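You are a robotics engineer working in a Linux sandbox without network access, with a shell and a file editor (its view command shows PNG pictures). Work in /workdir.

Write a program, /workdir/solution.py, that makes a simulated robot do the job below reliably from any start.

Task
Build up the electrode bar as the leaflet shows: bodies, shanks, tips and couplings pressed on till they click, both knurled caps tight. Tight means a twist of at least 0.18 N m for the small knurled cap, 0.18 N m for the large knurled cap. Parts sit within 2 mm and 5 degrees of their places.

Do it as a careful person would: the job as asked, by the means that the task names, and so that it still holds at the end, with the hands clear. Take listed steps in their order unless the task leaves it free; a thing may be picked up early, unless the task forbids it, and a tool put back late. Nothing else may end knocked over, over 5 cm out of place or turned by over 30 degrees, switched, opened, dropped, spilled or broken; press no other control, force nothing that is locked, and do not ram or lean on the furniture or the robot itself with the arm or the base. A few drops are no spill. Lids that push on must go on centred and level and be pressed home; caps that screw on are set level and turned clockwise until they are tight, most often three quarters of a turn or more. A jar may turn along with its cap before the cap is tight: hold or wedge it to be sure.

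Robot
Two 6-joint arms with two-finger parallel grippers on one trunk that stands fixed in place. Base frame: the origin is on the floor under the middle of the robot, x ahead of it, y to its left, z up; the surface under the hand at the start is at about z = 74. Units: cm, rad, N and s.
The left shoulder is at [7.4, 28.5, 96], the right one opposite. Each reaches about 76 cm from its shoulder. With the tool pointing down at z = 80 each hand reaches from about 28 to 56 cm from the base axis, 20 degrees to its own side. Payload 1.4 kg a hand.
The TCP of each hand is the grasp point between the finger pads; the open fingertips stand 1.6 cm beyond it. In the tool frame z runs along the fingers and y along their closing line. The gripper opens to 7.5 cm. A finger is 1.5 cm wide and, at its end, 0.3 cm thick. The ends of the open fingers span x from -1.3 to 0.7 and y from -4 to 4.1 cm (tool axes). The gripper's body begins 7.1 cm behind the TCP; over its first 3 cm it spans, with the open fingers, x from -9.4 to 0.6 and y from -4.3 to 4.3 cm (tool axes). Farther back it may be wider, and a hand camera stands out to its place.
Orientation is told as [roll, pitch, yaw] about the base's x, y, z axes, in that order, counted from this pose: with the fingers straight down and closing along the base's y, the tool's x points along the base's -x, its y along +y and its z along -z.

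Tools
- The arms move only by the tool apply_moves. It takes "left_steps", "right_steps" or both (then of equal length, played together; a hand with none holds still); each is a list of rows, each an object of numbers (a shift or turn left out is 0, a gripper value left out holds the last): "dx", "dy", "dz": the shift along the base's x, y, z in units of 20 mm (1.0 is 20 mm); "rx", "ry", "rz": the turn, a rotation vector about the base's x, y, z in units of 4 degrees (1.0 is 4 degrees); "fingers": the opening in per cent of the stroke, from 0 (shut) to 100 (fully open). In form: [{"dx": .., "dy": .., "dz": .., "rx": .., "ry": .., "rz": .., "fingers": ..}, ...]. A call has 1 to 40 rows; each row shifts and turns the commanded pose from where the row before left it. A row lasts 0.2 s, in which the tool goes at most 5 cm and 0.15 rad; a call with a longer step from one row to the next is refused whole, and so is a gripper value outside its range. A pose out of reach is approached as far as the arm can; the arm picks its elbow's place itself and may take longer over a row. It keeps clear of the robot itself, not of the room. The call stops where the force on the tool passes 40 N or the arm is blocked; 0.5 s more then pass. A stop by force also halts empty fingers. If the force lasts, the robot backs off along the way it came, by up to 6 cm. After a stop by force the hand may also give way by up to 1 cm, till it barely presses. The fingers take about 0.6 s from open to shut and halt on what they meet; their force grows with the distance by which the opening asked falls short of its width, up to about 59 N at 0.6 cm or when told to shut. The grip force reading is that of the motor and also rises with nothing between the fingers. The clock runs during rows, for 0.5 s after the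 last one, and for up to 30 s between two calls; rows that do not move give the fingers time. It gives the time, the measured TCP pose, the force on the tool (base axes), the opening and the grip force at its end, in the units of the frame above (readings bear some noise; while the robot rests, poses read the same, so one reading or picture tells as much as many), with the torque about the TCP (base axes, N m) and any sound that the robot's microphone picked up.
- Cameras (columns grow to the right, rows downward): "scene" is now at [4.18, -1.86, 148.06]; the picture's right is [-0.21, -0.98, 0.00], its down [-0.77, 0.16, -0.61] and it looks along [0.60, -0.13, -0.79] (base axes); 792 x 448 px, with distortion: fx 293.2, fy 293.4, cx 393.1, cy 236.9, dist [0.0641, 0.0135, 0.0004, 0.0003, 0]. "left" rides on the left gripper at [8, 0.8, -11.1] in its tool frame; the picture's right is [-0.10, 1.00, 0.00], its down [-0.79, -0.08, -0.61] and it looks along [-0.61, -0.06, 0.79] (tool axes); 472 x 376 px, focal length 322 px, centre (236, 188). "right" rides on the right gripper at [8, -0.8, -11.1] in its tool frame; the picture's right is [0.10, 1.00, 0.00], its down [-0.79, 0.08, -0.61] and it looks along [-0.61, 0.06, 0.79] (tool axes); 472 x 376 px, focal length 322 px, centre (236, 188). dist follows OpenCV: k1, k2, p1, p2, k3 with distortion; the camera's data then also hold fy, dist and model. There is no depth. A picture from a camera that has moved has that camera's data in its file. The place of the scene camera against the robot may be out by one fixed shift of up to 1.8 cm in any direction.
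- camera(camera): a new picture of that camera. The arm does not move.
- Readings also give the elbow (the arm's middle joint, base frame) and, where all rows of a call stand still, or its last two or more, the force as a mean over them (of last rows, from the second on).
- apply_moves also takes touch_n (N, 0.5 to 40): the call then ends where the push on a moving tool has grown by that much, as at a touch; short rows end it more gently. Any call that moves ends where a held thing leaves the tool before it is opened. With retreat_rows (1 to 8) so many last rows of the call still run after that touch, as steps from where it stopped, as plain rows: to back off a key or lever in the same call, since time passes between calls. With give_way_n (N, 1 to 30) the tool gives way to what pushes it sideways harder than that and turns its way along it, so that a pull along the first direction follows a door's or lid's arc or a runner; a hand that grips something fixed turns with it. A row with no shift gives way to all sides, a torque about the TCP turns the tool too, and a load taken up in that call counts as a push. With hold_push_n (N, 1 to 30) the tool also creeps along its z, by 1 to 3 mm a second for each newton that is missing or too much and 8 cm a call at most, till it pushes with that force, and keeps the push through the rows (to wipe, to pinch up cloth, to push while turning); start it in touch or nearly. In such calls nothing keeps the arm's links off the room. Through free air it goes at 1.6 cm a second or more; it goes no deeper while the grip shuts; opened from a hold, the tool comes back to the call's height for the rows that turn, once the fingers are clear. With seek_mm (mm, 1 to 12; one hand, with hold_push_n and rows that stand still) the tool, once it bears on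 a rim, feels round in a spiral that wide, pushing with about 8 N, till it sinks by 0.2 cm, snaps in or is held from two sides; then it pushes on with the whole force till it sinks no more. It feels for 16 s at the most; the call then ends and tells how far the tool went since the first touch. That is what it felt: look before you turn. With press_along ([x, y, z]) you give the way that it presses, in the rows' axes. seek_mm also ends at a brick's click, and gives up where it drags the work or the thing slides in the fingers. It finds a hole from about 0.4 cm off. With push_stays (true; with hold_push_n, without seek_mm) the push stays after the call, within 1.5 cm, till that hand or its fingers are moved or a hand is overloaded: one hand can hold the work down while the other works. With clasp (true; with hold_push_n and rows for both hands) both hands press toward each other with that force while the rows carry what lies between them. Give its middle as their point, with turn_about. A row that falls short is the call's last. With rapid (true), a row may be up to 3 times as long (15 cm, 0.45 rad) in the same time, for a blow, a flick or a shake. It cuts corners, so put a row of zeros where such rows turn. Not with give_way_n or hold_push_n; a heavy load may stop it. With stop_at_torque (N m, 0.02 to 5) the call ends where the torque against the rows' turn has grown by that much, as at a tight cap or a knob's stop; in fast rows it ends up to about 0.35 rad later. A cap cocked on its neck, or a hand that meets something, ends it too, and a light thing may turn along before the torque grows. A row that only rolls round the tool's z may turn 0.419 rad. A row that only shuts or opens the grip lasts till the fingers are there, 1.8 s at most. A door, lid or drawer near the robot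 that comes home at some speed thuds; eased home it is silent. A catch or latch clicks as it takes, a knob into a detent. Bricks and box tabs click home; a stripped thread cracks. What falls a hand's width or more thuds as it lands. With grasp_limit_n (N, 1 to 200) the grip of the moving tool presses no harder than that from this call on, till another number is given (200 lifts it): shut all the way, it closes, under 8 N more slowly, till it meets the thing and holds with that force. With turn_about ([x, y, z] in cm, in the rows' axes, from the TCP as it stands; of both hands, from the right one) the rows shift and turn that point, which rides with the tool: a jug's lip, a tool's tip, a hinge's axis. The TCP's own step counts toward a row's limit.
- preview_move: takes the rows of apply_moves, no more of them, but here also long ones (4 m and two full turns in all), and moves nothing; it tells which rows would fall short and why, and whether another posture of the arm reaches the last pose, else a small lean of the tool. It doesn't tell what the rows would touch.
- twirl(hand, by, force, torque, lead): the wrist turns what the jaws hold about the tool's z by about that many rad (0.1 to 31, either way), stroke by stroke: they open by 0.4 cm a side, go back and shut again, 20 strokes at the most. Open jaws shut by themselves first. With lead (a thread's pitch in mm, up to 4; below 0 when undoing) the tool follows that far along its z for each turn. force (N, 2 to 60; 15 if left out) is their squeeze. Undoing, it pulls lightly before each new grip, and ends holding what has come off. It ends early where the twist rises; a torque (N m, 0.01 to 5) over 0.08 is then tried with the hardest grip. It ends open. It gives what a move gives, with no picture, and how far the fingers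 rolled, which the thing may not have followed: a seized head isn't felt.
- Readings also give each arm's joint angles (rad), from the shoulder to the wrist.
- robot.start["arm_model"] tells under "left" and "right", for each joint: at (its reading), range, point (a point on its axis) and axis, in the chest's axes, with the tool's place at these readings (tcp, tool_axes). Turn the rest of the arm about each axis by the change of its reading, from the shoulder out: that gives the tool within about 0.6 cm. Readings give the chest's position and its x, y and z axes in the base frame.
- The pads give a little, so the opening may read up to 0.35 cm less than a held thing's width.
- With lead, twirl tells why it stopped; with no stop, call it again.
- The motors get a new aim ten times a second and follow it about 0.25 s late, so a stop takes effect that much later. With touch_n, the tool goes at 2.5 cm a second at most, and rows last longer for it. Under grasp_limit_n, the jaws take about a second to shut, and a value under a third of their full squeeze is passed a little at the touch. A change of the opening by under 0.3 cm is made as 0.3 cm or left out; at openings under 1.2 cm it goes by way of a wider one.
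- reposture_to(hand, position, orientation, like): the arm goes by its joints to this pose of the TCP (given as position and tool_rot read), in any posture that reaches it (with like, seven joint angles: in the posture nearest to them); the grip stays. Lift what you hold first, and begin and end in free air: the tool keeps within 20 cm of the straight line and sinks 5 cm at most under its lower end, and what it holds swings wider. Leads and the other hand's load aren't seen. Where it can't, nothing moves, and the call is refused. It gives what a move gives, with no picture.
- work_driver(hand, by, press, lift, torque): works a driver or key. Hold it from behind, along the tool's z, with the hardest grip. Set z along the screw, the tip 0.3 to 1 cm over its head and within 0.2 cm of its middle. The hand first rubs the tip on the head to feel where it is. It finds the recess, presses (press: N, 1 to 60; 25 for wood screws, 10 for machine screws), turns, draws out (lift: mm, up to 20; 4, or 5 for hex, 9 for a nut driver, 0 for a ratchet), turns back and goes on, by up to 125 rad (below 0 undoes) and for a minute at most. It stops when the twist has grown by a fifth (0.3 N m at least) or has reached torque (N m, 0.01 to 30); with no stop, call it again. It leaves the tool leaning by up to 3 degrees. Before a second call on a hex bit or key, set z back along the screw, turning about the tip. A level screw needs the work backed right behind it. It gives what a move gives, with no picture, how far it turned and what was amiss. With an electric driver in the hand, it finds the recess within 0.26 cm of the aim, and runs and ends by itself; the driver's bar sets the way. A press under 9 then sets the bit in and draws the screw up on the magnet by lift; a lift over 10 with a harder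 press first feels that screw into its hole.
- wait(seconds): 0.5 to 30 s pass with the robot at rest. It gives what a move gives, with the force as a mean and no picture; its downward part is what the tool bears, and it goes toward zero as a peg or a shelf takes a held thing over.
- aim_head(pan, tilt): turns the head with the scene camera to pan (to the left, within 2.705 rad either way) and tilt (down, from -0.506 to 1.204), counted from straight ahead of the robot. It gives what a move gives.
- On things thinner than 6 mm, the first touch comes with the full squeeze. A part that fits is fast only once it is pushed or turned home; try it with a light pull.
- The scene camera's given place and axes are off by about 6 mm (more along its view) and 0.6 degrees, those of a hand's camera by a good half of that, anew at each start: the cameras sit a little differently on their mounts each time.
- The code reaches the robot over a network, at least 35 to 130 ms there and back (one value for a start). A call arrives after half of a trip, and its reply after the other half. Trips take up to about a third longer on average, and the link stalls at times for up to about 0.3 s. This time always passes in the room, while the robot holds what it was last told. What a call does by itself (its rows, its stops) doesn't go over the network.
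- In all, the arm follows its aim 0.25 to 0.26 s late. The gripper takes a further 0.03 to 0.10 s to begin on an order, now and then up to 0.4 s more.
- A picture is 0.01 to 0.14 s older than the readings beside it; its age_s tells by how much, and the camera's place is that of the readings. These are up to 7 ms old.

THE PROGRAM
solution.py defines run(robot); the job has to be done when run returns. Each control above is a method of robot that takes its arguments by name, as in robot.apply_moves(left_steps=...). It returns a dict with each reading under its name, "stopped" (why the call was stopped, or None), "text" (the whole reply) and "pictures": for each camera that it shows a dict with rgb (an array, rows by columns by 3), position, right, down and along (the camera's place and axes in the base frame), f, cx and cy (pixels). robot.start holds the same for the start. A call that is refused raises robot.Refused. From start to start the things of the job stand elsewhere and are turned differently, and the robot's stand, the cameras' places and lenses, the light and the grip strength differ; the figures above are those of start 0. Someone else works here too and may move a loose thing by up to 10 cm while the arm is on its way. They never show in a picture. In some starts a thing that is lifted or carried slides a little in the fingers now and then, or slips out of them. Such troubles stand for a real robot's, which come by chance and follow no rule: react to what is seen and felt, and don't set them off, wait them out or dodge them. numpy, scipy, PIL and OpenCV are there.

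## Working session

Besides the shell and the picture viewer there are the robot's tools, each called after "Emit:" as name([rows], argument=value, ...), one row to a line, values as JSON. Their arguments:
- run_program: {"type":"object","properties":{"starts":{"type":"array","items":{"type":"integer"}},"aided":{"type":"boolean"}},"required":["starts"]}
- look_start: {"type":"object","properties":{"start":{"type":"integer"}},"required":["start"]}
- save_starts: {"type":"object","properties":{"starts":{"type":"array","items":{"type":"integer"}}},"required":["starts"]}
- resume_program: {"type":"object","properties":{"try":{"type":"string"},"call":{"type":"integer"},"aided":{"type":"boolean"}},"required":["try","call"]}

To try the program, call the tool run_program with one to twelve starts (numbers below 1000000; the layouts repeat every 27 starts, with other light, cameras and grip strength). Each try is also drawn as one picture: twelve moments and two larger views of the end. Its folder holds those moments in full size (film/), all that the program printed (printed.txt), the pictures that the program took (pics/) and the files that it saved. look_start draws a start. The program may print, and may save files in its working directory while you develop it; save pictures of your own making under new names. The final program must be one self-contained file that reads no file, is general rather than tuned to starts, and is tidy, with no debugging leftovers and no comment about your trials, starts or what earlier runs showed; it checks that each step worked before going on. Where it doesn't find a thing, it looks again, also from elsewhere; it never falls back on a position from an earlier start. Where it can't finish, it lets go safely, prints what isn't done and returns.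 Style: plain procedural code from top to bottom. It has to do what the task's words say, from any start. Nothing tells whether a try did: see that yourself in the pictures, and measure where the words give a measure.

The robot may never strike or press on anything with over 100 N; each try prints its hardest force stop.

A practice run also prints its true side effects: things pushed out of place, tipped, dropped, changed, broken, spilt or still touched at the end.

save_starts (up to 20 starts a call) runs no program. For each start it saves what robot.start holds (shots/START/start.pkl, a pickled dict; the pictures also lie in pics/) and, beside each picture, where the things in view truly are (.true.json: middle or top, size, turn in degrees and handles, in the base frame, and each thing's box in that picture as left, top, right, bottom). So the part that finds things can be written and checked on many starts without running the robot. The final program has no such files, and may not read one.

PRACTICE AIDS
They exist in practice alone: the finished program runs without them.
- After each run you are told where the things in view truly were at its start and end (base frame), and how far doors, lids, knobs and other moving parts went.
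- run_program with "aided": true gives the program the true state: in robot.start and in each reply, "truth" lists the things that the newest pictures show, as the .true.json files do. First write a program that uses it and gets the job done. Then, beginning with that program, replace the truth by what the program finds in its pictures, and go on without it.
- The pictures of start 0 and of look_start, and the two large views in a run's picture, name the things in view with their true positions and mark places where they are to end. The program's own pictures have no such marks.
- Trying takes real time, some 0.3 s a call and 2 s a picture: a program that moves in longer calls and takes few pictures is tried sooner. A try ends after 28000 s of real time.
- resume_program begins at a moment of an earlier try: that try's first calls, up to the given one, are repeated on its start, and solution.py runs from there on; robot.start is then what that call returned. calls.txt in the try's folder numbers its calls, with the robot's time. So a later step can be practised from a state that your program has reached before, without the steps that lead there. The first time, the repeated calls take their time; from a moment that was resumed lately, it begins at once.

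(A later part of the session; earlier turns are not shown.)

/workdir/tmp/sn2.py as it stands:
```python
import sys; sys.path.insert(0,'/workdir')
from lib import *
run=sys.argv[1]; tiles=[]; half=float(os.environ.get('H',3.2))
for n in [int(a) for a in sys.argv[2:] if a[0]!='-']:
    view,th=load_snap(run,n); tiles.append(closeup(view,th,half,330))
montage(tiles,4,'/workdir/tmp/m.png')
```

```bash
cd /workdir && cat src/p7*.py | head -290
```

```text
# ---------------------------------------------------------------------------------------------- handling

def raised(station, height):
    return station[0] + height * UP, station[1]


def track(thing):
    """Sets a held part's pose from its hand's."""
    thing['pos'], thing['rot'] = compose(pose(holder_of(thing)), *thing['grasp'])
    return thing


def tool_for(thing, grasp, near):
    """The tool pose that holds the part by this grasp, turned round its axis as little as can be from a given one."""
    axis = (near[1] @ grasp[1])[:, 2]
    tilt = np.cross(axis, thing['rot'][:, 2])
    rot = turn(unit(tilt) * angle_between(axis, thing['rot'][:, 2])) @ near[1]
    return thing['pos'] - rot @ grasp[0], rot


def between_fingers(tool, thing):
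    """The part's pose in the tool frame, once the fingers have centred it. Taken askew, it is likely to stay so."""
    pos, rot = relative(tool, thing['pos'], thing['rot'])
    if askew((pos, rot)):
        return pos, rot
    return pos * [1, 0, 1], about(1, np.arctan2(rot[0, 2], rot[2, 2]))


def slipped_out(thing):
    return ARM[holder_of(thing)]['gap'] < 2 * thing['drums'][:, 2].min() - 0.35


def measure_held(thing, view, least=0.0):
    """Finds how a part sits in the fingers, from the picture of the hand that holds it. A shift under the least is none."""
    if slipped_out(thing):
        raise Trouble(f"the {thing['name']} has slipped out")
    tool = view['tools'][view['name']]
    track(thing)
    mask = clutter(view, thing)[0]
    if thing['colour'] != 'ceramic':
        mask &= ~arm_mask(view, 4) | grown(mask & ~arm_mask(view, 4), 6)
    both = np.kron(np.eye(2), tool[1])
    prior = both @ spread(0.25, 0.08, 0.25, 0.01, 0.05, 0.01) @ both.T

    def fitted(start):
        guesses = [start, refine(start, view, prior, (0.4, 0.25, 0.15), mask)]
        return max((sharpen(guess, view, prior, start, 0 * mask) for guess in guesses), key=lambda guess: guess['fit'])

    found = fitted(thing)
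    usual = found['fit']  #D
    if found['fit'] < 0.72 and thing['colour'] == 'copper':
        pads = tool[0] + 0.7 * tool[1][:, 2]
        for angle, slip in product((0, 0.25, -0.25, 0.5, -0.5, 0.75, -0.75), (0, 0.6, -0.6)):
            swing = turn(angle * tool[1][:, 1])
            foot = pads + swing @ (thing['pos'] + slip * thing['rot'][:, 2] - pads)
            other = fitted(dict(thing, pos=foot, rot=swing @ thing['rot']))
            if other['fit'] > max(found['fit'] + 0.16, 0.72) and (angle == 0 or abs(facing(other, view)) < 0.97):
                found = dict(other, fit=other['fit'] - 0.16)
    print('  held %.2f' % usual, fmt(change_of(thing, found)[:3] @ tool[1]), '%.1fdeg' % np.degrees(change_of(thing, found)[3:] @ tool[1][:, 1]), off_truth(found), snap(view, found), 'ANEW %.2f' % found['fit'] if found['fit'] != usual else '')  #D
    if found['fit'] > 0.7 and wrong_end(found, view):
        found = end_for_end(found)
    if found['fit'] > 0.5 and np.linalg.norm(found['pos'] - thing['pos']) >= least:
        thing['grasp'] = relative(tool, found['pos'], found['rot'])
        if angle_between(found['rot'][:, 2], thing['rot'][:, 2]) > 0.2:
            raise Trouble(f"the {thing['name']} sits another way in the fingers")


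def ahead_of_fingers(thing, view):
    """A loose part as the picture of a hand just over it shows it. The hand may be higher or lower than it is thought to be."""
    prior, options = resting_prior(thing, 0.2, 0.3), []
    for lift in (0.0, -0.5, 0.5):
        guess = dict(thing, pos=thing['pos'] + lift * UP)
        rough = (trace_pin if colour_of(thing) == 'slate' else refine)(guess, view, prior)
        found = dict(sharpen(rough, view, prior, guess, arm_mask(view)), rough=rough['fit'])
        astray = np.sum(change_of(thing, found)[:3] ** 2 * [1, 1, 2])
        options.append(dict(found, merit=found['rough'] + found['fit'] - 0.35 * astray))
    return max(options, key=lambda option: option['merit'])


def over_seat(thing, view, bar):
    """The part as it best fits a picture at each height at which it may stand over its seat. Till it is pressed, it may lean."""
    seat, mask, prior = seat_of(thing['name'], bar), arm_mask(view), spread(0.08, 0.08, 0.08, 0.02, 0.02, 0.1)
    leans = [np.eye(3)] + [turn(0.085 * about(2, yaw)[0]) for yaw in ALL_ROUND[::4] if thing['name'].endswith(('body', 'shank'))]
    best = []
    for lift in np.arange(-0.3, seat['entries'][0] + 0.3, 0.3):
        sunk = max(seat['sunk'] - lift, 0.0) * (seat['sunk'] > 0)
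        guesses = [dict(seat, pos=seat['pos'] + lift * UP, rot=lean @ seat['rot'], sunk=sunk, lift=lift) for lean in leans]
        found = [refine(guess, view, prior, (0.25, 0.15, 0.15), mask) if thing['colour'] == 'yellow'
                 else sharpen(guess, view, prior, guess, mask) for guess in guesses]
        best.append(max(found, key=lambda guess: guess['fit'] - 40 * (1 - guess['rot'][2, 2])))
    print('  over', fmt([guess['fit'] for guess in best[:8]]), '%.2f' % best[1]['seen'], fmt(change_of(seat, best[1])[:3]), off_truth(thing), snap(view, best[1]))  #D
    return best, np.array([guess['fit'] * (guess['seen'] > 0.3) for guess in best])


def take(thing, hold):
    """Shuts a hand on a part, after a last look at it from between the fingers."""
    hand, arm = hold['hand'], ARM[hold['hand']]
    if np.isinf(hold['cost']):
        raise Trouble(f"no hand gets at the {thing['name']}")
    park(OTHER[hand])
    map_bench()
    travel(hand, *backed(*hold['tool'], BACK_OFF), hold['gap'])
    reach(hand, *backed(*hold['tool'], BACK_OFF), 0.3)
    view = photograph(hand)
    if thing['state'] == 'loose':
        found = ahead_of_fingers(thing, view)
        print('  take %.2f %.2f' % (found['rough'], found['fit']), fmt(change_of(thing, found)[:3]), off_truth(found), snap(view, found))  #D
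        hidden = behind_blocks(skin_of(thing), view['pos']).mean() > 0.5
        found, there = (thing, True) if hidden else (found, found['rough'] > 0.4 and found['merit'] > 1.0)
    else:
        bar = local_bar(view)
        found = dict(thing)
        found['pos'], found['rot'] = compose(bar, *relative(WORLD['bar'], thing['pos'], thing['rot']))
        there = thing['state'] != 'set' or over_seat(thing, view, bar)[1][:5].max() > 0.5
    if not there:
        thing['examined'] = False
        raise Trouble(f"the {thing['name']} isn't between the fingers")
    tool = tool_for(found, hold['grasp']['pose'], hold['tool'])
    rough, width = np.isnan(hold['grasp']['slant']), hold['grasp']['width']
    on_bench = rough and hand_room(*hold['tool'], width)[1] < 0.15
    reach(hand, *backed(*tool, 1.5), 0.2, step=1.0)
    reach(hand, *raised(tool, 0.4 * on_bench), 0.16, step=0.4, height=0.7)
    if on_bench:
        show(hand, 'over', tool)  #D
        must(bear_down(hand, tool, 2.0))
        show(hand, 'down', tool)  #D
    grasp = between_fingers(pose(hand), found)
    must(stay(hand, 1, 0.0, grasp_limit_n=20 if askew(grasp) else 200))
    show(hand, 'shut %.2f' % width, tool)  #D
    if not (2 * thing['drums'][:, 2].min() if rough else width) - 0.3 < arm['gap'] < width + 0.3 + rough:
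        thing.update(examined=False, upset=True, state='lost' if arm['gap'] < 0.3 else thing['state'])
        back_away(hand, max(hold['gap'], arm['gap'] + 0.9))
        raise Trouble(f"the fingers didn't close on the {thing['name']}")
    thing['grasp'] = grasp
    arm.update(held=thing['name'], bearing=grasp[0] + grasp[1] @ thing['middle'])


def loosen(hand, gap, push=0.0):
    """Eases off to a light push and opens the fingers."""
    arm = ARM[hand]
    arm.update(weight=0.0, trim=np.zeros(6))
    eased = command_for(hand, arm['q'], -push)
    play(hand, straight(arm['command'], eased, 1.0) + [eased])
    stay(hand, 1, gap)


def back_away(hand, gap, push=0.0):
    """Lets go and draws the fingers back."""
    ARM[hand]['held'] = None
    loosen(hand, gap, push)
    move(hand, *backed(*pose(hand), BACK_OFF), step=1.0)


def pick(thing, hold):
    hand = hold['hand']
    take(thing, hold)
    height = lift_of(thing)
    thing.update(state='held', sunk=0.0)
    ARM[hand]['weight'] = weight_of(thing)
    must(move(hand, *raised(pose(hand), height), step=0.8, pause=2))
    measure_held(thing, photograph(hand))


def slide(thing, hold):
    """Pushes a lying part along the bench with the shut fingers."""
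    hand, (pos, rot) = hold['hand'], hold['tool']
    park(OTHER[hand])
    map_bench()
    travel(hand, *backed(pos, rot, BACK_OFF), 0.0)
    reach(hand, pos, rot, 0.2, step=0.5, height=1.0)
    show(hand, 'behind', (pos, rot))  #D
    thing.update(pos=thing['pos'] + hold['shift'] - 1.5 * unit(hold['shift']), examined=False)
    must(move(hand, pos + hold['shift'], rot, step=0.3, pause=2))
    show(hand, 'slid', (pos + hold['shift'], rot))  #D
    must(move(hand, *backed(pos + hold['shift'] - unit(hold['shift']), rot, 1.0), step=0.5))
    must(move(hand, *backed(*pose(hand), BACK_OFF), step=1.0))


def set_down(thing, hold, place):
    """Puts a held part on the bench, to be taken anew."""
    hand = hold['hand']
    travel(hand, *raised(hold['tool'], 2))
    reach(hand, *raised(hold['tool'], 2), 0.3)
    measure_held(thing, photograph(hand))
    tool = tool_for(place, thing['grasp'], hold['tool'])
    reach(hand, *raised(tool, 0.7), 0.2, step=0.8)
    must(move(hand, *raised(tool, -0.5), step=0.3, pause=1))
    show(hand, 'down', tool)  #D
    middle = middle_of(track(thing))
    thing.update(placed(thing, np.r_[middle[:2], middle_of(place)[2]], place['rot']), state='loose', examined=False)
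    thing['upset'] |= askew(thing['grasp']) or stands(thing)
    back_away(hand, hold['gap'])


def put_aside(thing):
    """Puts a held part on a free place, if its hand gets to one."""
    map_bench()
    places, costs = free_places(thing)
    table = holds(holder_of(thing), places, [present_grasp(thing)], 2)
    costs = costs + table['cost'][:, 0].min(1)
    if np.isfinite(costs.min()):
        set_down(thing, hold_in(table, costs.argmin(), 0), places[costs.argmin()])
        thing['upset'] = True


def local_bar(view):
    """The bar's pose as a hand's picture shows it. Near this posture it cancels what the arm's model misses."""
    mask = arm_mask(view, 4)
    for thing in THINGS.values():
        if thing['state'] != 'lost' and thing['name'] != 'leaflet':
            mask |= grown(paint(np.zeros_like(mask), view, pieces_of(track(thing) if holder_of(thing) else thing)), 4)
    camera = sight_bar(view, mask)
    if camera is None:
        print('  no sighting')  #D
        return WORLD['bar']
    calibrate()
    place_view(view)
    pos, rot = compose((view['pos'], view['rot']), *inverted(camera['pos'], camera['rot']))
    lengthwise = (pos - WORLD['bar'][0]) @ rot[:, 1]
    trust = 1 / (1 + (camera['doubt'] / 0.4) ** 2 + (lengthwise / 0.4) ** 4)
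    return pos - (1 - trust) * lengthwise * rot[:, 1], rot


CAP_PITCH, CAP_TURNS, TIGHT = 0.15, 2.4, 0.3
OFFSETS = np.stack(np.meshgrid(*[np.linspace(-0.8, 0.8, 41)] * 2, [0.0]), -1)[:, :, 0]


def bear_down(hand, station, force, farthest=np.inf):
    """Pushes straight down with about this force, at a pose in which the hand is stopped. The command may go so far past it."""
    path = straight(ARM[hand]['command'], command_for(hand, readings_for(hand, *station), -force), 0.7)
    path = path[:1] + [command for command in path[1:] if np.linalg.norm(command[0] - station[0]) < farthest]
    return play(hand, path + path[-1:] * 4)


def snug(thing):
    return thing['name'].endswith(('tip', 'coupling'))


def peck(thing, hold, seat, entry):
    """Lowers a held part from just over a rim, a snug one with a push. Gives where it lands, and how high over its seat."""
    hand = hold['hand']
    tool = tool_for(seat, thing['grasp'], hold['tool'])
    reach(hand, *raised(tool, entry + 0.55), 0.09, thing['grasp'][0], 0.3)
    before = track(thing)['pos'] - seat['pos']  #D
    must(move(hand, *raised(tool, max(entry - 1.0, -0.3)), step=0.2, pause=1))
    landing = track(thing)['pos']
    for force in (6, 11) if snug(thing) else ():
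        must(bear_down(hand, pose(hand), force, 8.5))
    print('  peck', entry, fmt((seat['pos'] - seat_of(thing['name'])['pos'])[:2]), 'from', fmt(before), 'to', fmt(track(thing)['pos'] - seat['pos']), 'F', fmt(ARM[hand]['force']))  #D
    return landing, track(thing)['pos'][2] - seat['pos'][2]


def draw_up(thing, seat, entry):
    """Lifts a held part straight off a rim, and looks whether it has shifted in the fingers."""
    hand = holder_of(thing)
    ARM[hand]['trim'] = np.zeros(6)
    must(move(hand, *raised(pose(hand), max(entry + 0.6 - (track(thing)['pos'] - seat['pos'])[2], 0.4)), step=0.4, pause=1))
    measure_held(thing, photograph(hand), 0.13)


def feel_for(thing, hold, seat, entry):
    """Tries a held part on a rim till it goes in, each time where the opening is now most likely. Gives the seat as found."""
    ahead = unit(np.cross(hold['tool'][1][:, 1], UP))
    limit = entry - 0.45
    if snug(thing):
        limit = peck(thing, hold, dict(seat, pos=seat['pos'] + 0.6 * np.cross(UP, ahead)), entry)[1] - 0.28
        draw_up(thing, seat, entry)
    belief = (1 + ((OFFSETS ** 2).sum(-1) - 0.4 * (OFFSETS @ ahead) ** 2) / 0.25 ** 2) ** -2.5
    for _ in range(30):
        likely = np.unravel_index(cv2.GaussianBlur(belief, (0, 0), 2.5).argmax(), belief.shape)
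        aim = dict(seat, pos=seat['pos'] + OFFSETS[likely])
        landing, height = peck(thing, hold, aim, entry)
        if height < limit or clicks_owed() < 0:
            return aim
        for miss, share in ((landing, 0.8), (aim['pos'], 0.4)):
            belief *= 1 - share * np.exp(-((seat['pos'] + OFFSETS - miss)[..., :2] ** 2).sum(-1) / 0.16 ** 2)
        draw_up(thing, seat, entry)
    thing['misfits'] += 1
    draw_up(thing, seat, seat['entries'][0] + 0.7)
    raise Trouble(f"the {thing['name']} doesn't go in")


def insert(thing, hold):
    """Lowers a held part into or onto its place. It is let go there unless it can be pressed home in this hold."""
    hand = hold['hand']
    _, _, entries, fastening = STEPS[thing['name']]
    travel(hand, *raised(hold['tool'], entries[0] + 1.3))
    reach(hand, *raised(hold['tool'], entries[0] + 1.3), 0.3)
```

```bash
cd /workdir && cat src/p7*.py | tail -n +291
```

```text
    view = photograph(hand)
    seat = seat_of(thing['name'], local_bar(view))
    print('  seat', fmt(seat['pos'] - seat_of(thing['name'])['pos']), fmt(np.degrees(seat['rot'][:2, 2])))  #D
    measure_held(thing, view)
    for entry in entries:
        seat = feel_for(thing, hold, seat, entry)
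    if not snug(thing) and 'tube' not in thing['name']:
        must(move(hand, *raised(tool_for(seat, thing['grasp'], hold['tool']), -0.5), step=0.4, pause=1))
    print('  in', fmt(track(thing)['pos'] - seat['pos']), 'F', fmt(ARM[hand]['force']))  #D
    thing.update(seat_of(thing['name']), state='set', closing=pose(hand)[1][:, 1])
    if fastening != 'press' or lever(*pose(hand)) > 8:
        back_away(hand, hold['gap'])
        photograph(hand)  #D
        print('  left', off_truth(thing))  #D


def check(thing, in_doubt='set'):
    """Looks whether a part that was let go is right down in its place. If it stands higher, it is to be taken again."""
    hand, views, fits = WORLD['aim'][0], [], []
    map_bench()
    for _ in range(4):
        views.append(look(hand, np.vstack(pieces_of(thing))[::7] + 0.5 * UP, 17, views) if views else photograph(hand))
        found, fit = over_seat(thing, views[-1], local_bar(views[-1]))
        fits.append(fit)
        lifts = np.array([guess['lift'] for guess in found]) - 0.3 * snug(thing)
        lead = np.sum(fits, 0)[lifts < 0.4].max() - np.sum(fits, 0)[lifts > 0.8].max()
        if np.max(fits, 0)[lifts < 0.4].max() > 0.72 and lead > 0.08:
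            return
    if np.max(fits) < 0.68:
        thing.update(state='lost', upset=True)
    elif lead < -0.3:
        thing.update(found[np.sum(fits, 0).argmax()], state='stuck')
    else:
        thing['state'] = in_doubt
    if thing['state'] != 'set':
        raise Trouble(f"the {thing['name']} isn't down in its place")


def retrieve(thing):
    """Looks for a lost part: first in its place, if it was last near that."""
    seat = seat_of(thing['name'])
    if np.linalg.norm((thing['pos'] - seat['pos'])[:2]) < 2:
        thing.update(seat, state='set')
        with suppress(Trouble):
            check(thing, 'lost')
    if thing['state'] == 'lost':
        find_again(thing)


def clicks_owed():
    return sum(THINGS[name]['state'] == 'mounted' and step[3] == 'press' for name, step in STEPS.items()) - WORLD['clicks']


def push_home(thing):
    """Pushes a part straight down, harder and harder, till no click is missing. After a mishap a click may be another part's."""
    if not holder_of(thing):
        take(thing, pressing_hold(thing))
    hand = holder_of(thing)
    station = pose(hand)
    r0 = station[0]; print('  lever %.1f reach %.1f' % (lever(*station), np.linalg.norm(station[0][:2] - [6, 30 * SIDE[hand]])))  #D
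    for force in (10, 15, 19, 23, 27, 30, 33, 36):
        if clicks_owed() < 0 and (force > 23 or not (thing['presses'] or WORLD['popped'])):
            break
        reply = bear_down(hand, station, force)
        print('  press', force, fmt(ARM[hand]['force']), fmt(reply[hand + '_moment']), 'moved', fmt(pose(hand)[0] - r0))  #D
        if reply['stopped'] or np.linalg.norm(ARM[hand]['force']) > 35:
            break
    ARM[hand]['q'] = readings_for(hand, *station)
    back_away(hand, 2 * grip_drum(thing)[2] + 1.2, 2.0)
    photograph(hand)  #D
    print('  left', off_truth(thing))  #D


def press(thing):
    """Presses a part on till it clicks, and others again if one has popped loose. At a second failure it is taken off."""
    if holder_of(thing) or clicks_owed() >= 0 or WORLD['popped']:
        push_home(thing)
    tops = {step[0]: THINGS[name] for name, step in STEPS.items() if THINGS[name]['state'] == 'mounted' and step[3]}
    tops.pop(STEPS[thing['name']][0], None)
    for top in sorted(tops.values(), key=lambda top: np.linalg.norm(top['pos'] - thing['pos'])):
        if WORLD['popped'] and clicks_owed() >= 0 and thing['presses']:
            push_home(top)
    if clicks_owed() >= 0:
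        thing['presses'] += 1
        if thing['presses'] % 2 == 0:
            thing['state'] = 'stuck'
        raise Trouble(f"the {thing['name']} didn't click")
    WORLD.update(popped=False, clicks=WORLD['clicks'] + clicks_owed() + 1)


def advance(thing):
    """Does the next thing that a part needs."""
    if thing['state'] == 'lost':
        retrieve(thing)
    elif thing['state'] == 'set':
        for step in {'press': [press], 'screw': [check, screw], None: [check]}[STEPS[thing['name']][3]]:
            step(thing)
        thing['state'] = 'mounted'
    elif thing['state'] == 'loose' and not thing['examined']:
        examine(thing)
    else:
        leg = plan(thing, seat_of(thing['name']), holder_of(thing))
        print('  plan', described(leg))  #D
        if np.isinf(leg['cost']):
            thing.update(examined=False, misfits=2 * (thing['state'] == 'held'))
            raise Trouble(f"there is no way to bring the {thing['name']} to its place")
        if 'shift' in leg['pick']:
            slide(thing, leg['pick'])
        elif thing['state'] != 'held':
            pick(thing, leg['pick'])
        elif leg['place'] is None:
            insert(thing, leg['drop'])
        else:
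            set_down(thing, leg['drop'], leg['place'])


def recover(thing):
    """After a step that failed: finds out whether a held part is still there, and gets the hand clear.

    A part that twice didn't go in, or that can't go on in its hold, is put down, to be looked at and taken anew.
    """
    hand = holder_of(thing)
    if hand and slipped_out(thing):
        track(thing).update(state='lost', upset=True)
        ARM[hand].update(held=None, weight=0.0)
    elif hand and thing['state'] == 'held':
        move(hand, *raised(pose(hand), 1.5), step=0.8, pause=2)
        measure_held(thing, photograph(hand))
        if thing['misfits'] > 1:
            thing['misfits'] = 0
            put_aside(thing)
    for hand, arm in ARM.items():
        if arm['held'] and THINGS[arm['held']]['state'] != 'held':
            back_away(hand, arm['gap'] + 1.2)
    if thing['state'] == 'set' and STEPS[thing['name']][3] == 'press':
        check(thing)


def mount(thing):
    """Sees a part through to its place. What goes wrong is tried again in another way, but not for ever."""
    step, troubles = advance, []
    for _ in range(70):
        try:
            if thing['state'] == 'set': save(thing['name'] + ' set')  #D
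            step(thing)
            step = advance
        except Trouble as trouble:
            print('  TROUBLE', trouble, WORLD['robot'].n)  #D
            WORLD['failed'].append(WORLD['aim'])
            step, troubles = recover, troubles + [trouble]
        if thing['state'] == 'mounted':
            return
        if len(troubles) > 8:
            raise troubles[-1]
    raise Trouble(f"the {thing['name']} doesn't get to its place")


def screw(thing):
    """Turns a cap clockwise, stroke by stroke. Where the twist rises, it goes on by small steps till the cap is tight.

    A cap that binds too soon sits cocked. It is undone, to be set on anew.
    """
    hold, stroke = turning_hold(thing)
    print('  turning', hold['hand'], np.degrees(hold['grasp']['slant']), hold['grasp']['level'], hold['cost'], np.degrees(stroke))  #D
    take(thing, hold)
    hand, arm = hold['hand'], ARM[hold['hand']]
    pos, rot = pose(hand)
    axis = pos + rot @ arm['bearing']
    angles = np.arange(0, stroke, 0.05)
    twist = 0.0
    for _ in range(int(5 * 2 * np.pi / stroke)):
        arc = [(axis + spin @ (pos - axis), spin @ rot) for spin in about(2, -angles)]
        arm['weight'] = -4.0
        commands = [command_for(hand, readings_for(hand, *station)) for station in arc]
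        play(hand, commands[:1])
        if play(hand, commands[::2] + commands[-1:], stop_at_torque=TIGHT)['stopped']:
            done = int(-turn_vector(pose(hand)[1] @ rot.T)[2] / 0.05)
            for command in commands[done + 1:done + 11]:
                twist = max(twist, play(hand, [command] * 3)[hand + '_moment'][2])
                print('    twist', twist, fmt(arm['force']))  #D
                if twist > 1.4 * TIGHT:
                    break
        turned = -turn_vector(pose(hand)[1] @ rot.T)[2]
        thing['turned'] += turned
        print('  stroke %.0f %.0f' % (np.degrees(turned), np.degrees(thing['turned'])), fmt(arm['force']), '%.2f' % (pose(hand)[0] - pos)[2])  #D
        if twist > 1.15 * TIGHT:
            break
        loosen(hand, hold['gap'])
        follow(hand, arc[int(turned / 0.05)::-3])
        pos = pos - CAP_PITCH * turned / (2 * np.pi) * UP
        reach(hand, pos, rot, 0.15)
        must(stay(hand, 1, 0.0))
    if twist > TIGHT and thing['turned'] < CAP_TURNS * 2 * np.pi:
        for _ in range(int(thing['turned'] / stroke) + 2):
            loosen(hand, hold['gap'])
            must(follow(hand, arc[::2], pause=1))
            must(stay(hand, 1, 0.0))
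            must(follow(hand, arc[::-2]))
            arc = [raised(station, CAP_PITCH * stroke / (2 * np.pi)) for station in arc]
        thing.update(state='stuck', turned=0.0)
    back_away(hand, hold['gap'])
    photograph(hand)  #D
    print('  left', off_truth(thing))  #D
    if twist < TIGHT or thing['state'] == 'stuck':
        raise Trouble(f"the {thing['name']} doesn't get tight")


# ---------------------------------------------------------------------------------------------- the job

def clear_away(hand):
    """Puts what a hand still holds on the bench, and takes the hand out of the way."""
    thing = THINGS.get(ARM[hand]['held'])
    map_bench()
    if thing and thing['state'] == 'held' and not slipped_out(thing):
        put_aside(thing)
        if holder_of(thing):
            move(hand, *raised(pose(hand), TABLE - skin_of(track(thing))[:, 2].min()), step=0.4, touch_n=5)
    if ARM[hand]['held']:
        back_away(hand, ARM[hand]['gap'] + 1.2)
    park(hand)


def run(robot):
    wake(robot)
    try:
        survey()
        report(); save('survey')  #D
        for name in STEPS:
            print('==', name, 't', robot.t)  #D
            mount(THINGS[name])
            save(name)  #D
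    except (Trouble, robot.Refused) as trouble:
        print('Stopped:', trouble)
    for hand in ARM if 'heights' in WORLD else ():
        try:
            clear_away(hand)
        except (Trouble, robot.Refused) as trouble:
            print(f"The {hand} hand isn't parked:", trouble)
    undone = [name for name in STEPS if THINGS[name]['state'] != 'mounted']
    print('Not done: ' + ', '.join(undone) if undone else 'The electrode bar is built.')
    final()  #D
```

```bash
cd /workdir && cat src/p5*.py; python3 tmp/sn2.py 054_start185 870 874 1538 1543 2146 2151
```

```text
# ---------------------------------------------------------------------------------------------- planning

BACK_OFF = 3.5
REGRIP_COST = 2.0
CHANCE = np.random.default_rng(0)
SLANTS = np.radians([0, 10, 20, 30, 40, 48, 55, 68, 90, 112, 125, 138, -12, -25, -40, -48, -55, -68, -90, -112, -125, -138])
ALL_ROUND, LEVEL = np.radians(np.arange(0, 360, 10)), np.radians([90, -90])
PAD = np.array([[0.5, 0, 1.6], [-0.65, 0, 1.6], [-3.1, 0, -1.2], [0.6, 0, -1.2]])


def grip_drum(thing):
    """The stretch of a part that the fingers take: its low end, its high end and its radius."""
    return thing['drums'][-1] - [0, 0.4, 0] if 'pin' in thing['name'] else max(thing['drums'], key=lambda drum: drum[2])


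def grasps_of(thing):
    """The ways to hold a part: its pose in the tool frame, its axis's slant there, and a cost. A pin is hard to see end on."""
    low, high, radius = grip_drum(thing)
    axis_points = np.arange(low + 0.025, high, 0.05)
    grasps = []
    for slant in SLANTS:
        rot = about(1, slant + np.pi)
        across = rot[:, 0] * np.sign(rot[2, 0])
        overhang = ((PAD[:2] - [-0.15, 0, 1.6]) @ across).max()
        steep, end_on = abs(slant) > 0.8, 'pin' in thing['name'] and -0.8 < slant < -0.3
        for beyond in np.unique(np.minimum((0.85, 0.6, 0.3), thing['radius'] - 0.15)) if steep else (0.7,):
            options = []
            for level in np.arange(high + 0.2, low - 0.1, -max(0.25, (high - low) / 12)):
                pos = np.array([-0.15, 0, 1.6 - ((beyond - overhang) / across[2] if steep else 0.62)]) - level * rot[:, 2]
                x, _, z = (pos + axis_points[:, None] * rot[:, 2]).T
                touching = axis_points[(z < 1.6) & (x < 0.5) & (x > -0.6 - 0.9 * (1.55 - z))]
                clear = 'pin' not in thing['name'] or ((PAD - pos) @ rot[:, 2]).min() > low + 0.35
                if len(touching) >= (12 if radius > 0.5 else 6) and touching.max() - level < 2.6 and clear:
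                    cost = 2.5 * max(0, 1.35 - 0.05 * len(touching)) + 1.5 * end_on
                    cost += steep * (0.2 * abs(touching.mean() - thing['length'] / 2) + 2 * max(0.7 - beyond, 0))
                    options.append(dict(pose=(pos, rot), slant=slant, level=level, width=2 * radius, cost=cost))
            if options:
                best = int(np.argmin([option['cost'] + 0.01 * abs(option['level'] - high + 1.2) for option in options]))
                grasps += [options[i] for i in sorted({0, best // 3, 2 * best // 3, best, (best + len(options)) // 2})]
    return grasps


def present_grasp(thing):
    return dict(pose=thing['grasp'], slant=np.inf, level=0.0, width=ARM[holder_of(thing)]['gap'] + 0.1, cost=0.0)


def askew(grasp):
    return abs(grasp[1][1, 2]) > 0.2


def holds(hand, places, grasps, lift, turns=ALL_ROUND, dip=0.0):
    """For each place of a part, each grasp and each turn round its axis: the cost, the tool's pose and the opening.

    The hand must be able to lift the part by so much, and its shut fingers must have room to dip by so much.
    In the grasp that it has now, it needs less room, and the fingertips may meet the bench a little before the part does.
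    """
    frames = np.array([place['rot'] if place['rot'][2, 2] > 0.9 else axis_frame(place['rot'][:, 2]) for place in places])
    frames = frames[:, None, None] @ about(2, turns)
    shift, spin = (np.array(column)[:, None] for column in zip(*(inverted(*grasp['pose']) for grasp in grasps)))
    pos, rot = compose((np.array([place['pos'] for place in places])[:, None, None], frames), shift, spin)
    cost, gaps = np.full(pos.shape[:3], np.inf), np.zeros(pos.shape[:3])
    index = np.nonzero((rot[..., 2, 2] < -0.5) & (np.abs(rot[..., 2, 1]) < 0.4))
    p, r = pos[index], rot[index]
    away = np.minimum(ease(hand, p + lift * UP, r), ease(hand, *backed(p, r, BACK_OFF)))
    spare_reach = np.minimum(ease(hand, p, r), away + 0.1)
    index, spare_reach = tuple(i[spare_reach > 0] for i in index), spare_reach[spare_reach > 0]
    p, r, width = pos[index], rot[index], np.array([grasp['width'] for grasp in grasps])[index[1]]
    leeway = np.array([0.6 * np.isinf(grasp['slant']) for grasp in grasps])[index[1]]
    base = 2 * np.maximum(1 - spare_reach, 0) ** 2 + 6 * np.maximum(0.4 - spare_reach, 0)
    base += 2 * (1 + r[:, 2, 2]) + 6 * r[:, 2, 1] ** 2 + shunned(hand, p, r)
    todo = np.ones(len(p), bool)
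    for spare, extra in ((1.3, 0), (0.7, 0.8)):
        gap = np.maximum(width + spare, 1.3)
        things, bench = np.full((2, len(p)), -1.0)
        things[todo], bench[todo] = hand_room(p[todo], r[todo], gap[todo])
        scrape, bench = 3 * np.maximum(0.25 - bench, 0), bench + leeway
        clear = (things > -leeway / 4) & (bench > 0)
        things[clear] = np.minimum(things[clear], hand_room(*backed(p[clear], r[clear], 0.5 * BACK_OFF), gap[clear])[0])
        things[clear] = np.minimum(things[clear], hand_room(p[clear] - dip * UP, r[clear], width[clear])[0] + 0.15)
        total = base + extra + 5 * np.maximum(0.6 - things, 0) ** 2 + scrape
        better = (things > -leeway / 4) & (bench > 0) & (total < cost[index])
        chosen = tuple(i[better] for i in index)
        cost[chosen], gaps[chosen] = total[better], gap[better]
        todo = (np.minimum(things, 3 * bench) > -0.4) & (np.minimum(things, 3 * bench) < 0.3)
    return dict(hand=hand, grasps=grasps, cost=cost + np.array([[grasp['cost']] for grasp in grasps]), pos=pos, rot=rot, gap=gaps)


def hold_in(table, place, grasp, turn_index=None):
    """One hold out of a table, at its best turn unless one is given."""
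    at = place, grasp, table['cost'][place, grasp].argmin() if turn_index is None else turn_index
    return dict(hand=table['hand'], grasp=table['grasps'][grasp], cost=table['cost'][at], gap=table['gap'][at],
                tool=(table['pos'][at], table['rot'][at]))


def skin_of(thing):
    return carried(thing['pos'], thing['rot'], np.vstack([surface(piece, 0.3) for piece in thing['pieces']]))


def rate_grips(thing, pos, rot, _):
    """For tool poses round a part: the cost of shutting the fingers there, the spare room, the centred place and the width."""
    x, y, z = np.moveaxis((skin_of(thing) - pos[:, None]) @ rot, -1, 0)
    between = (z < 1.6) & (x < 0.7) & (x > -0.85 - 0.9 * (1.6 - z))
    sides = np.array([(y * between).min(1), (y * between).max(1)])
    pos, width = pos + sides.mean(0)[:, None] * rot[..., 1], np.ptp(sides, axis=0)
    gap = width + 0.8
    room = np.min([hand_room(pos, rot, gap)[0], *hand_room(*backed(pos, rot, 2), gap), STROKE - gap], axis=0)
    skew = np.arcsin(np.minimum(np.abs(rot[..., 1] @ thing['rot'][:, 2]), 1))
    cost = 2 * np.sin(2 * skew) + (0.5 + 20 * abs(thing['rot'][2, 2])) * skew + 6 * rot[:, 2, 1] ** 2
    return cost + 30 * np.maximum(-0.1 - hand_room(pos, rot, width)[1], 0), room, pos, width


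def rate_pushes(thing, pos, rot, shift):
    """The same for shut fingers that go along a part's axis: square to it, and not with their slanted backs ahead."""
    room = np.min([hand_room(pos + share * shift, rot, 0.0) for share in np.linspace(0, 1, 4)], axis=(0, 1))
    ahead = unit(shift) @ rot
    return 8 * ahead[:, 2] ** 2 + 2 * np.maximum(-ahead[:, 0], 0), room, pos, np.zeros(len(pos))


def bred(hand, thing, levels, shift, rate):
    """The best hold that comes of random ones, from which the hand can go on by a shift.

    Each is the tool's yaw, lean and roll, a point of the part's axis between two levels, and that point's place on the pads.
    """
    low, high = np.array([(-4, -0.6, -0.8, levels[0], -1.0, -0.3), (4, 1.15, 0.8, levels[1], 0.4, 1.2)])
    tries = CHANCE.uniform(low, high, (60000, 6))
    for scatter in (0.06, 0.04, 0.03, 0.02, 0.01, 0):
        rot = tool_rotation(*tries[:, :3].T)
        pos = thing['pos'] + tries[:, 3:4] * thing['rot'][:, 2] - tries[:, 4:5] * rot[..., 0] - (1.6 - tries[:, 5:]) * rot[..., 2]
        spare_reach = np.minimum(ease(hand, pos, rot), ease(hand, pos + shift, rot))
        kept = np.flatnonzero(spare_reach > -0.3)[:2500]
        if not len(kept):
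            return dict(cost=np.inf)
        tries, rot, spare_reach = tries[kept], rot[kept], spare_reach[kept]
        cost, room, pos, width = rate(thing, pos[kept], rot, shift)
        depth = np.min([tries[:, 5], 0.5 - tries[:, 4], (tries[:, 4] + 0.6 + 0.9 * tries[:, 5]) / 1.35], axis=0)
        depth += 0.4 * ((width > thing['length']) | (width == 0))
        cost += 2 * np.maximum(1 - spare_reach, 0) ** 2 + 30 * np.maximum(0.35 - spare_reach, 0)
        cost += 8 * np.maximum(0.5 - room, 0) ** 2 + 30 * np.maximum(-room, 0) + 20 * np.maximum(0.6 - depth, 0) ** 2
        cost += 0.3 * np.abs(tries[:, 3] - np.mean(levels)) + shunned(hand, pos, rot)
        order = np.argsort(cost)[:60]
        offspring = CHANCE.normal(np.tile(tries[order], (25, 1)), scatter * (high - low))
        tries = np.vstack([tries[order], np.clip(offspring, low, high)])
    i = order[0]
    print('  bred', rate.__name__, hand, 'cost %.1f reach %.2f room %.2f depth %.2f width %.1f' % (cost[i], spare_reach[i], room[i], depth[i], width[i]), fmt(np.degrees(tries[0, :3])), fmt(tries[0, 3:]))  #D
    grasp = dict(pose=relative((pos[i], rot[i]), thing['pos'], thing['rot']), slant=np.nan, level=tries[0, 3], width=width[i])
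    possible = room[i] > -0.11 and spare_reach[i] > 0.15 and depth[i] > 0.08
    return dict(hand=hand, grasp=grasp, cost=cost[i] if possible else np.inf, gap=width[i] + 0.8, tool=(pos[i], rot[i]))


def cheapest(options):
    return min(options, key=lambda option: option['cost'])


def rough_hold(thing):
    """A hold that only serves to get a part out of a tight spot or in from afar. It may be askew or by the ends."""
    low, high, _ = grip_drum(thing)
    levels = max(low, thing['sunk']) + 0.4, high - 0.4
    return cheapest(bred(hand, thing, levels, lift_of(thing) * UP, rate_grips) for hand in ARM)


def sliding_hold(thing, distance):
    """Where the shut fingers stand to slide a lying part along its axis. The cost is mostly that of taking it afterwards."""
    along = np.sign(distance) * thing['rot'][:, 2]
    if min(room_of(skin_of(thing) + step * along, 0.0)[0].min() for step in np.arange(1, abs(distance) + 1)) < 0:
        return dict(cost=np.inf)
    behind, shift = -2.0 if distance > 0 else thing['length'] + 2, (abs(distance) + 1.5) * along
    hold = cheapest(bred(hand, thing, (behind, behind), shift, rate_pushes) for hand in ARM)
    afterwards = rough_hold(dict(thing, pos=thing['pos'] + abs(distance) * along))
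    return dict(hold, shift=shift, cost=1 + hold['cost'] / 2 + afterwards['cost'])


def free_places(thing):
    """The part at poses in which it could rest on the bench with room round it, and a cost for each."""
    grid = np.stack(np.meshgrid(np.arange(27, 68, 3.0), np.arange(-57, 57, 3.0)), -1).reshape(-1, 2)
    inside = -(grid @ WORLD['floor'][:, :2].T + WORLD['floor'][:, 2]).max(1)
    taken = cv2.distanceTransform((WORLD['heights'][..., 0] == 0).astype(np.uint8), cv2.DIST_L2, 3) * MAP_CELL
    room = taken[heights_at(grid)] - thing['length'] / 2
    distance = np.linalg.norm(grid - middle_of(thing)[:2], axis=1)
    costs = 0.2 * np.maximum(5 - inside, 0) + 0.25 * np.maximum(4 - room, 0) + 0.008 * distance
    spots = [i for i in np.argsort(costs) if inside[i] > 0 and room[i] > 1.5][:90]
    if not spots:
        raise Trouble(f"there is no free place for the {thing['name']}")
    rests = [(rot, height, 3.0 * stands(thing)) for rot, height in thing['rests'][1::2]]
    rests += [(about(2, yaw), thing['length'] / 2, 0.0) for yaw in ALL_ROUND[:18:2] if stands(thing)]
    places = [placed(thing, np.r_[grid[i], TABLE + height], rot) for i in spots for rot, height, _ in rests]
    return places, np.array([costs[i] + extra for i in spots for *_, extra in rests])


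def lever(pos, rot):
    """How far the wrist's first joint is to the side of a tool that pushes down."""
    return np.linalg.norm((rot @ (WRIST_TO_TCP + [0, 0, WRIST]))[..., :2], axis=-1)


def pressing_hold(thing):
    """The hold in which a part on the bar is best pushed down. A tip is taken crosswise to its last hold, which rights it."""
    map_bench([thing['name']])
    grasps, options = [grasp for grasp in grasps_of(thing) if abs(grasp['slant']) < 0.9], []
    for hand in ARM:
        table = holds(hand, [thing], grasps, 0, dip=0.6)
        table['cost'] += 0.25 * lever(table['pos'], table['rot'])
        table['cost'] += 3 * ('tip' in thing['name']) * (table['rot'][..., 1] @ thing['closing']) ** 2
        options.append(hold_in(table, 0, table['cost'][0].min(1).argmin()))
    return cheapest(options)


def turning_hold(thing):
    """The hold from which a cap is best turned clockwise, and the angle of the stroke."""
    map_bench([thing['name']])
    grasps, options = [grasp for grasp in grasps_of(thing) if abs(grasp['slant']) < 0.6], []
    for hand in ARM:
        table = holds(hand, [thing], grasps, 0, dip=0.6)
        for steps in (3, 6, 9, 12):
            worst = np.max([np.roll(table['cost'][0], i, 1) for i in range(steps + 1)], axis=0)
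            worst += np.array([[2 * abs(grasp['slant']) + 12 / steps] for grasp in grasps])
            hold = hold_in(table, 0, *np.unravel_index(worst.argmin(), worst.shape))
            options.append((dict(hold, cost=worst.min()), ALL_ROUND[steps]))
    return min(options, key=lambda option: option[0]['cost'])


def lift_of(thing):
    """How far a part must be lifted to come free."""
    seat = seat_of(thing['name'])
    return 2 + (seat['entries'][0] if np.linalg.norm((thing['pos'] - seat['pos'])[:2]) < 1 else thing['sunk'])


def costs_onward(thing, grasps, pick_cost, final_cost):
    """Free places for a part, the cost of getting it from each to its seat, and the grasps that matter on the way."""
    places, place_cost = free_places(thing)
    resting = np.min([holds(hand, places[::13], grasps, 2, LEVEL)['cost'].min((0, 2)) for hand in ARM], axis=0)
    slants = np.array([grasp['slant'] for grasp in grasps])
    scores = [np.where(slants == slant, cost, np.inf) for slant in set(slants)
              for cost in (*(np.vstack([pick_cost, final_cost]) + np.minimum(resting, 20)), resting)]
    useful = sorted({int(score.argmin()) for score in scores if np.isfinite(score.min())})
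    tables = [holds(hand, places, [grasps[g] for g in useful], 2, LEVEL) for hand in ARM]
    rest_cost = np.array([table['cost'].min(2) for table in tables])
    to_go = (rest_cost + final_cost[:, None, useful]).min((0, 2))
    for _ in range(3):
        leaving = rest_cost + (to_go + place_cost)[:, None] + REGRIP_COST
        to_go = np.minimum(to_go, (rest_cost + leaving.min(1, keepdims=True)).min((0, 2)))
    return places, to_go + place_cost + REGRIP_COST, useful, tables


def makeshift(thing, places, onward):
    """The best way to get a part out of a tight spot, by a rough hold or by sliding it."""
    hold = rough_hold(thing)
    options = [dict(cost=np.inf)]
    if np.isfinite(hold['cost']):
        grasp = dict(hold['grasp'], pose=between_fingers(hold['tool'], thing), slant=np.inf, cost=0.0)
        leaving = holds(hold['hand'], places, [grasp], 2, LEVEL)['cost'][:, 0].min(1) + onward
        options.append(dict(cost=hold['cost'] + min(leaving.min(), onward.min() + 15) + 2, pick=hold))
    for distance in (6, -6) if hold['cost'] > 9 and abs(thing['rot'][2, 2]) < 0.3 else ():
        push = sliding_hold(thing, distance)
        options.append(dict(cost=push['cost'] + onward.min() + 3, pick=push))
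    return cheapest(options)


def plan(thing, seat, holder):
    """The next leg of the cheapest way to get a part to its seat: the hold that takes it, the one that leaves it, and where."""
    map_bench([thing['name']])
    grasps = grasps_of(thing) + ([present_grasp(thing)] if holder else [])
    picks = [holds(hand, [thing], grasps, lift_of(thing)) for hand in ARM]
    rise, dip = (0.0, 0.4) if STEPS[thing['name']][3] else (0.5, 0.4) if 'tube' in thing['name'] else (0.4, 0.0)
    finals = [holds(hand, [dict(seat, pos=seat['pos'] + rise * UP)], grasps, seat['entries'][0] + 1.5, dip=dip) for hand in ARM]
    pick_cost, final_cost = (np.array([table['cost'][0].min(1) for table in tables]) for tables in (picks, finals))
    if holder:
        pick_cost[:] = np.inf
        pick_cost[list(ARM).index(holder), -1] = 0
        final_cost[:, -1] += np.inf if askew(thing['grasp']) else 0
    h, g = np.unravel_index(np.argmin(pick_cost + final_cost), pick_cost.shape)
    best = dict(cost=pick_cost[h, g] + final_cost[h, g], pick=hold_in(picks[h], 0, g), drop=hold_in(finals[h], 0, g), place=None)
    if best['cost'] < min(pick_cost.min(), 5) + final_cost.min() + REGRIP_COST + 1:
        return best
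    places, onward, useful, tables = costs_onward(thing, grasps, pick_cost, final_cost)
    total = np.array([table['cost'].min(2) for table in tables]) + onward[:, None] + pick_cost[:, None, useful]
    h, p, g = np.unravel_index(np.argmin(total), total.shape)
    if total[h, p, g] < best['cost']:
        best = dict(cost=total[h, p, g], pick=hold_in(picks[h], 0, useful[g]), drop=hold_in(tables[h], p, g), place=places[p])
    if not holder and best['cost'] > onward.min() + 6:
        best.update(cheapest([best, makeshift(thing, places, onward)]))
    return best
```

View /workdir/tmp/m.png

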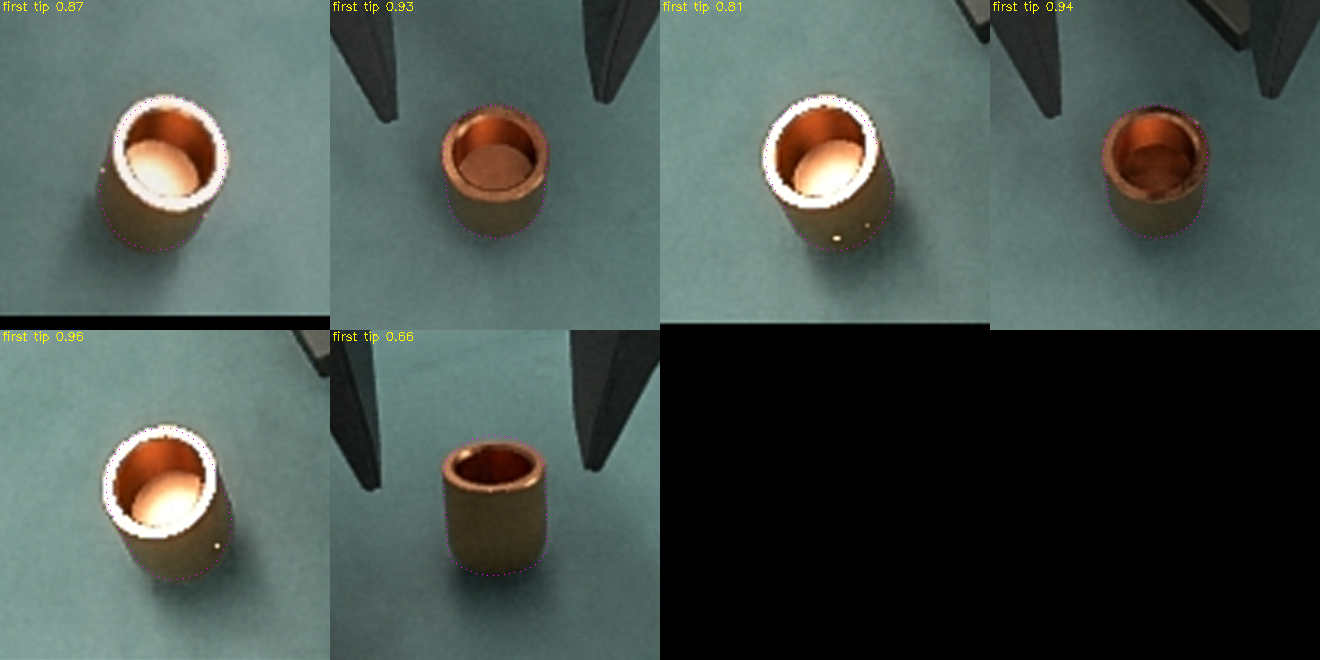

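```bash
cd /workdir && grep -n "first tip" runs/054_start185/out.txt | head -5; awk '/== first tip/{f=1} f{print}' runs/054_start185/out.txt | grep -v peck | grep -v "held 0" | head -40 | cut -c1-220; cat tmp/mem.py
```

```text
301:== first tip t 1487.4
384:  TROUBLE the first tip doesn't go in 1208
452:  TROUBLE the first tip doesn't go in 1522
527:  TROUBLE the first tip doesn't go in 1836
595:  TROUBLE the first tip doesn't go in 2129
== first tip t 1487.4
  examine (37.8 25.8 75.1) fit 1.00 seen 1.00 lead 1.00 T[-0.08 0.28 0.05 t0/0] #851
  plan 0.4 l s0 l1.5 c0.0 yaw-45 -> l s0 l1.5 c0.4 yaw60 
  take 1.00 1.00 (0.07 0.06 0.16) T[-0.01 0.34 0.20 t0/0] #855
  #858 shut 1.94 err (-0.11 -0.05 -0.00) 0.4deg gap 1.86
  plan 0.4 l sinf l0.0 c0.0 yaw-95 -> l sinf l0.0 c0.4 yaw60 
   !! #861 t=1509.6 apply_moves {} ['stopped in row 11 (left hand): the held thing left the tool; the commanded pose is now the measured one']
  TROUBLE stopped in row 11 (left hand): the held thing left the tool; the commanded pose is now the measured one 861
  resync l 0 (0.12 -0.05 0.01) (-0.27 0.11 0.19) bend 105 862
  resync l 1 (-0.26 0.04 -0.22) (-0.00 -0.03 -0.10) bend 75 865
  resync l 2 (-0.25 -0.06 -0.17) (0.03 0.12 0.19) bend 88 868
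  examine (35.2 21.5 75.2) fit 0.87 seen 1.00 lead 1.00 T[-0.04 -0.09 0.06 t0/180] #870
  plan 0.4 l s0 l1.5 c0.0 yaw-120 -> l s0 l1.5 c0.4 yaw-120 
  take 0.87 0.93 (0.04 0.34 0.51) T[0.01 0.25 0.57 t0/180] #874
  #880 shut 1.94 err (0.03 -0.08 -0.01) 0.2deg gap 1.86
  plan 0.4 l sinf l0.0 c0.0 yaw-30 -> l sinf l0.0 c0.4 yaw-120 
  seat (0.03 -0.03 -0.05) (-0.03 -0.16)
  TROUBLE the first tip doesn't go in 1208
  plan 0.4 l sinf l0.0 c1.0 yaw99 -> l sinf l0.0 c0.4 yaw-50 
  seat (-0.04 -0.01 -0.03) (0.02 -0.18)
  TROUBLE the first tip doesn't go in 1522
  #1530 down err (0.17 0.06 0.34) 0.4deg gap 1.82
  examine (39.4 -8.91 75.1) fit 0.81 seen 1.00 lead 1.00 T[-0.07 0.39 0.04 t0/180] #1538
  plan 0.7 l s0 l1.5 c0.0 yaw59 -> l s0 l1.5 c0.7 yaw10 
  take 1.00 0.94 (-0.08 -0.21 0.58) T[-0.15 0.17 0.62 t0/180] #1543
  #1549 shut 1.94 err (-0.01 -0.00 -0.02) 0.2deg gap 1.86
  plan 0.7 l sinf l0.0 c0.1 yaw-161 -> l sinf l0.0 c0.7 yaw10 
  seat (0.02 -0.02 0.12) (0.18 -0.03)
  TROUBLE the first tip doesn't go in 1836
  plan 1.4 l sinf l0.0 c1.0 yaw90 -> l sinf l0.0 c1.4 yaw90 
  seat (0.06 -0.03 0.02) (-0.08 0.05)
  TROUBLE the first tip doesn't go in 2129
  #2139 down err (0.09 0.09 0.37) 0.4deg gap 1.82
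  examine (39.5 -8.82 75.1) fit 0.96 seen 1.00 lead 1.00 T[-0.04 0.38 0.04 t0/180] #2146
  plan 1.4 l s30 l1.5 c0.3 yaw-96 -> l s30 l1.5 c1.2 yaw-90 
  take 0.85 0.66 (-0.19 -0.03 0.63) T[-0.23 0.35 0.67 t0/180] #2151
  #2157 shut 1.94 err (0.08 -0.05 0.06) 0.3deg gap 1.86
  plan 1.2 l sinf l0.0 c0.3 yaw-126 -> l sinf l0.0 c1.2 yaw-90 
  seat (-0.02 -0.01 0.07) (-0.01 -0.12)
  TROUBLE the first tip doesn't go in 2473
import sys,time,tracemalloc; sys.path.insert(0,'/workdir')
from lib import *
def m(tag,f):
    tracemalloc.start(); t=time.time(); r=f(); print(tag,'%.1fs'%(time.time()-t),tracemalloc.get_traced_memory()[1]//10**6,'MB'); tracemalloc.stop(); return r
view,th=load_snap('053_start23',925)
pre=placed(th,middle_of(th)+[0.2,-0.5,0],about(2,-0.6)@end_for_end(th)['rot'])
for g in (th,pre):
    f=settle(g,[view]); print(f['fit'],f['lead'],f['rot'][:,2]@th['rot'][:,2])
load_state('053_start23','small pin'); th=THINGS['large pin']
r=m('plan pin',lambda:plan(th,seat_of('large pin'),None)); print(described(r))
th=THINGS['blue coupling']; r=m('plan coupling',lambda:plan(th,seat_of('blue coupling'),None)); print(described(r))
m('viewpoint',lambda:viewpoint('left',patch(middle_of(th),12),30,[],0.0))
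m('viewpoint',lambda:viewpoint('left',np.vstack(pieces_of(th))[::7],19,[],0.0))
```

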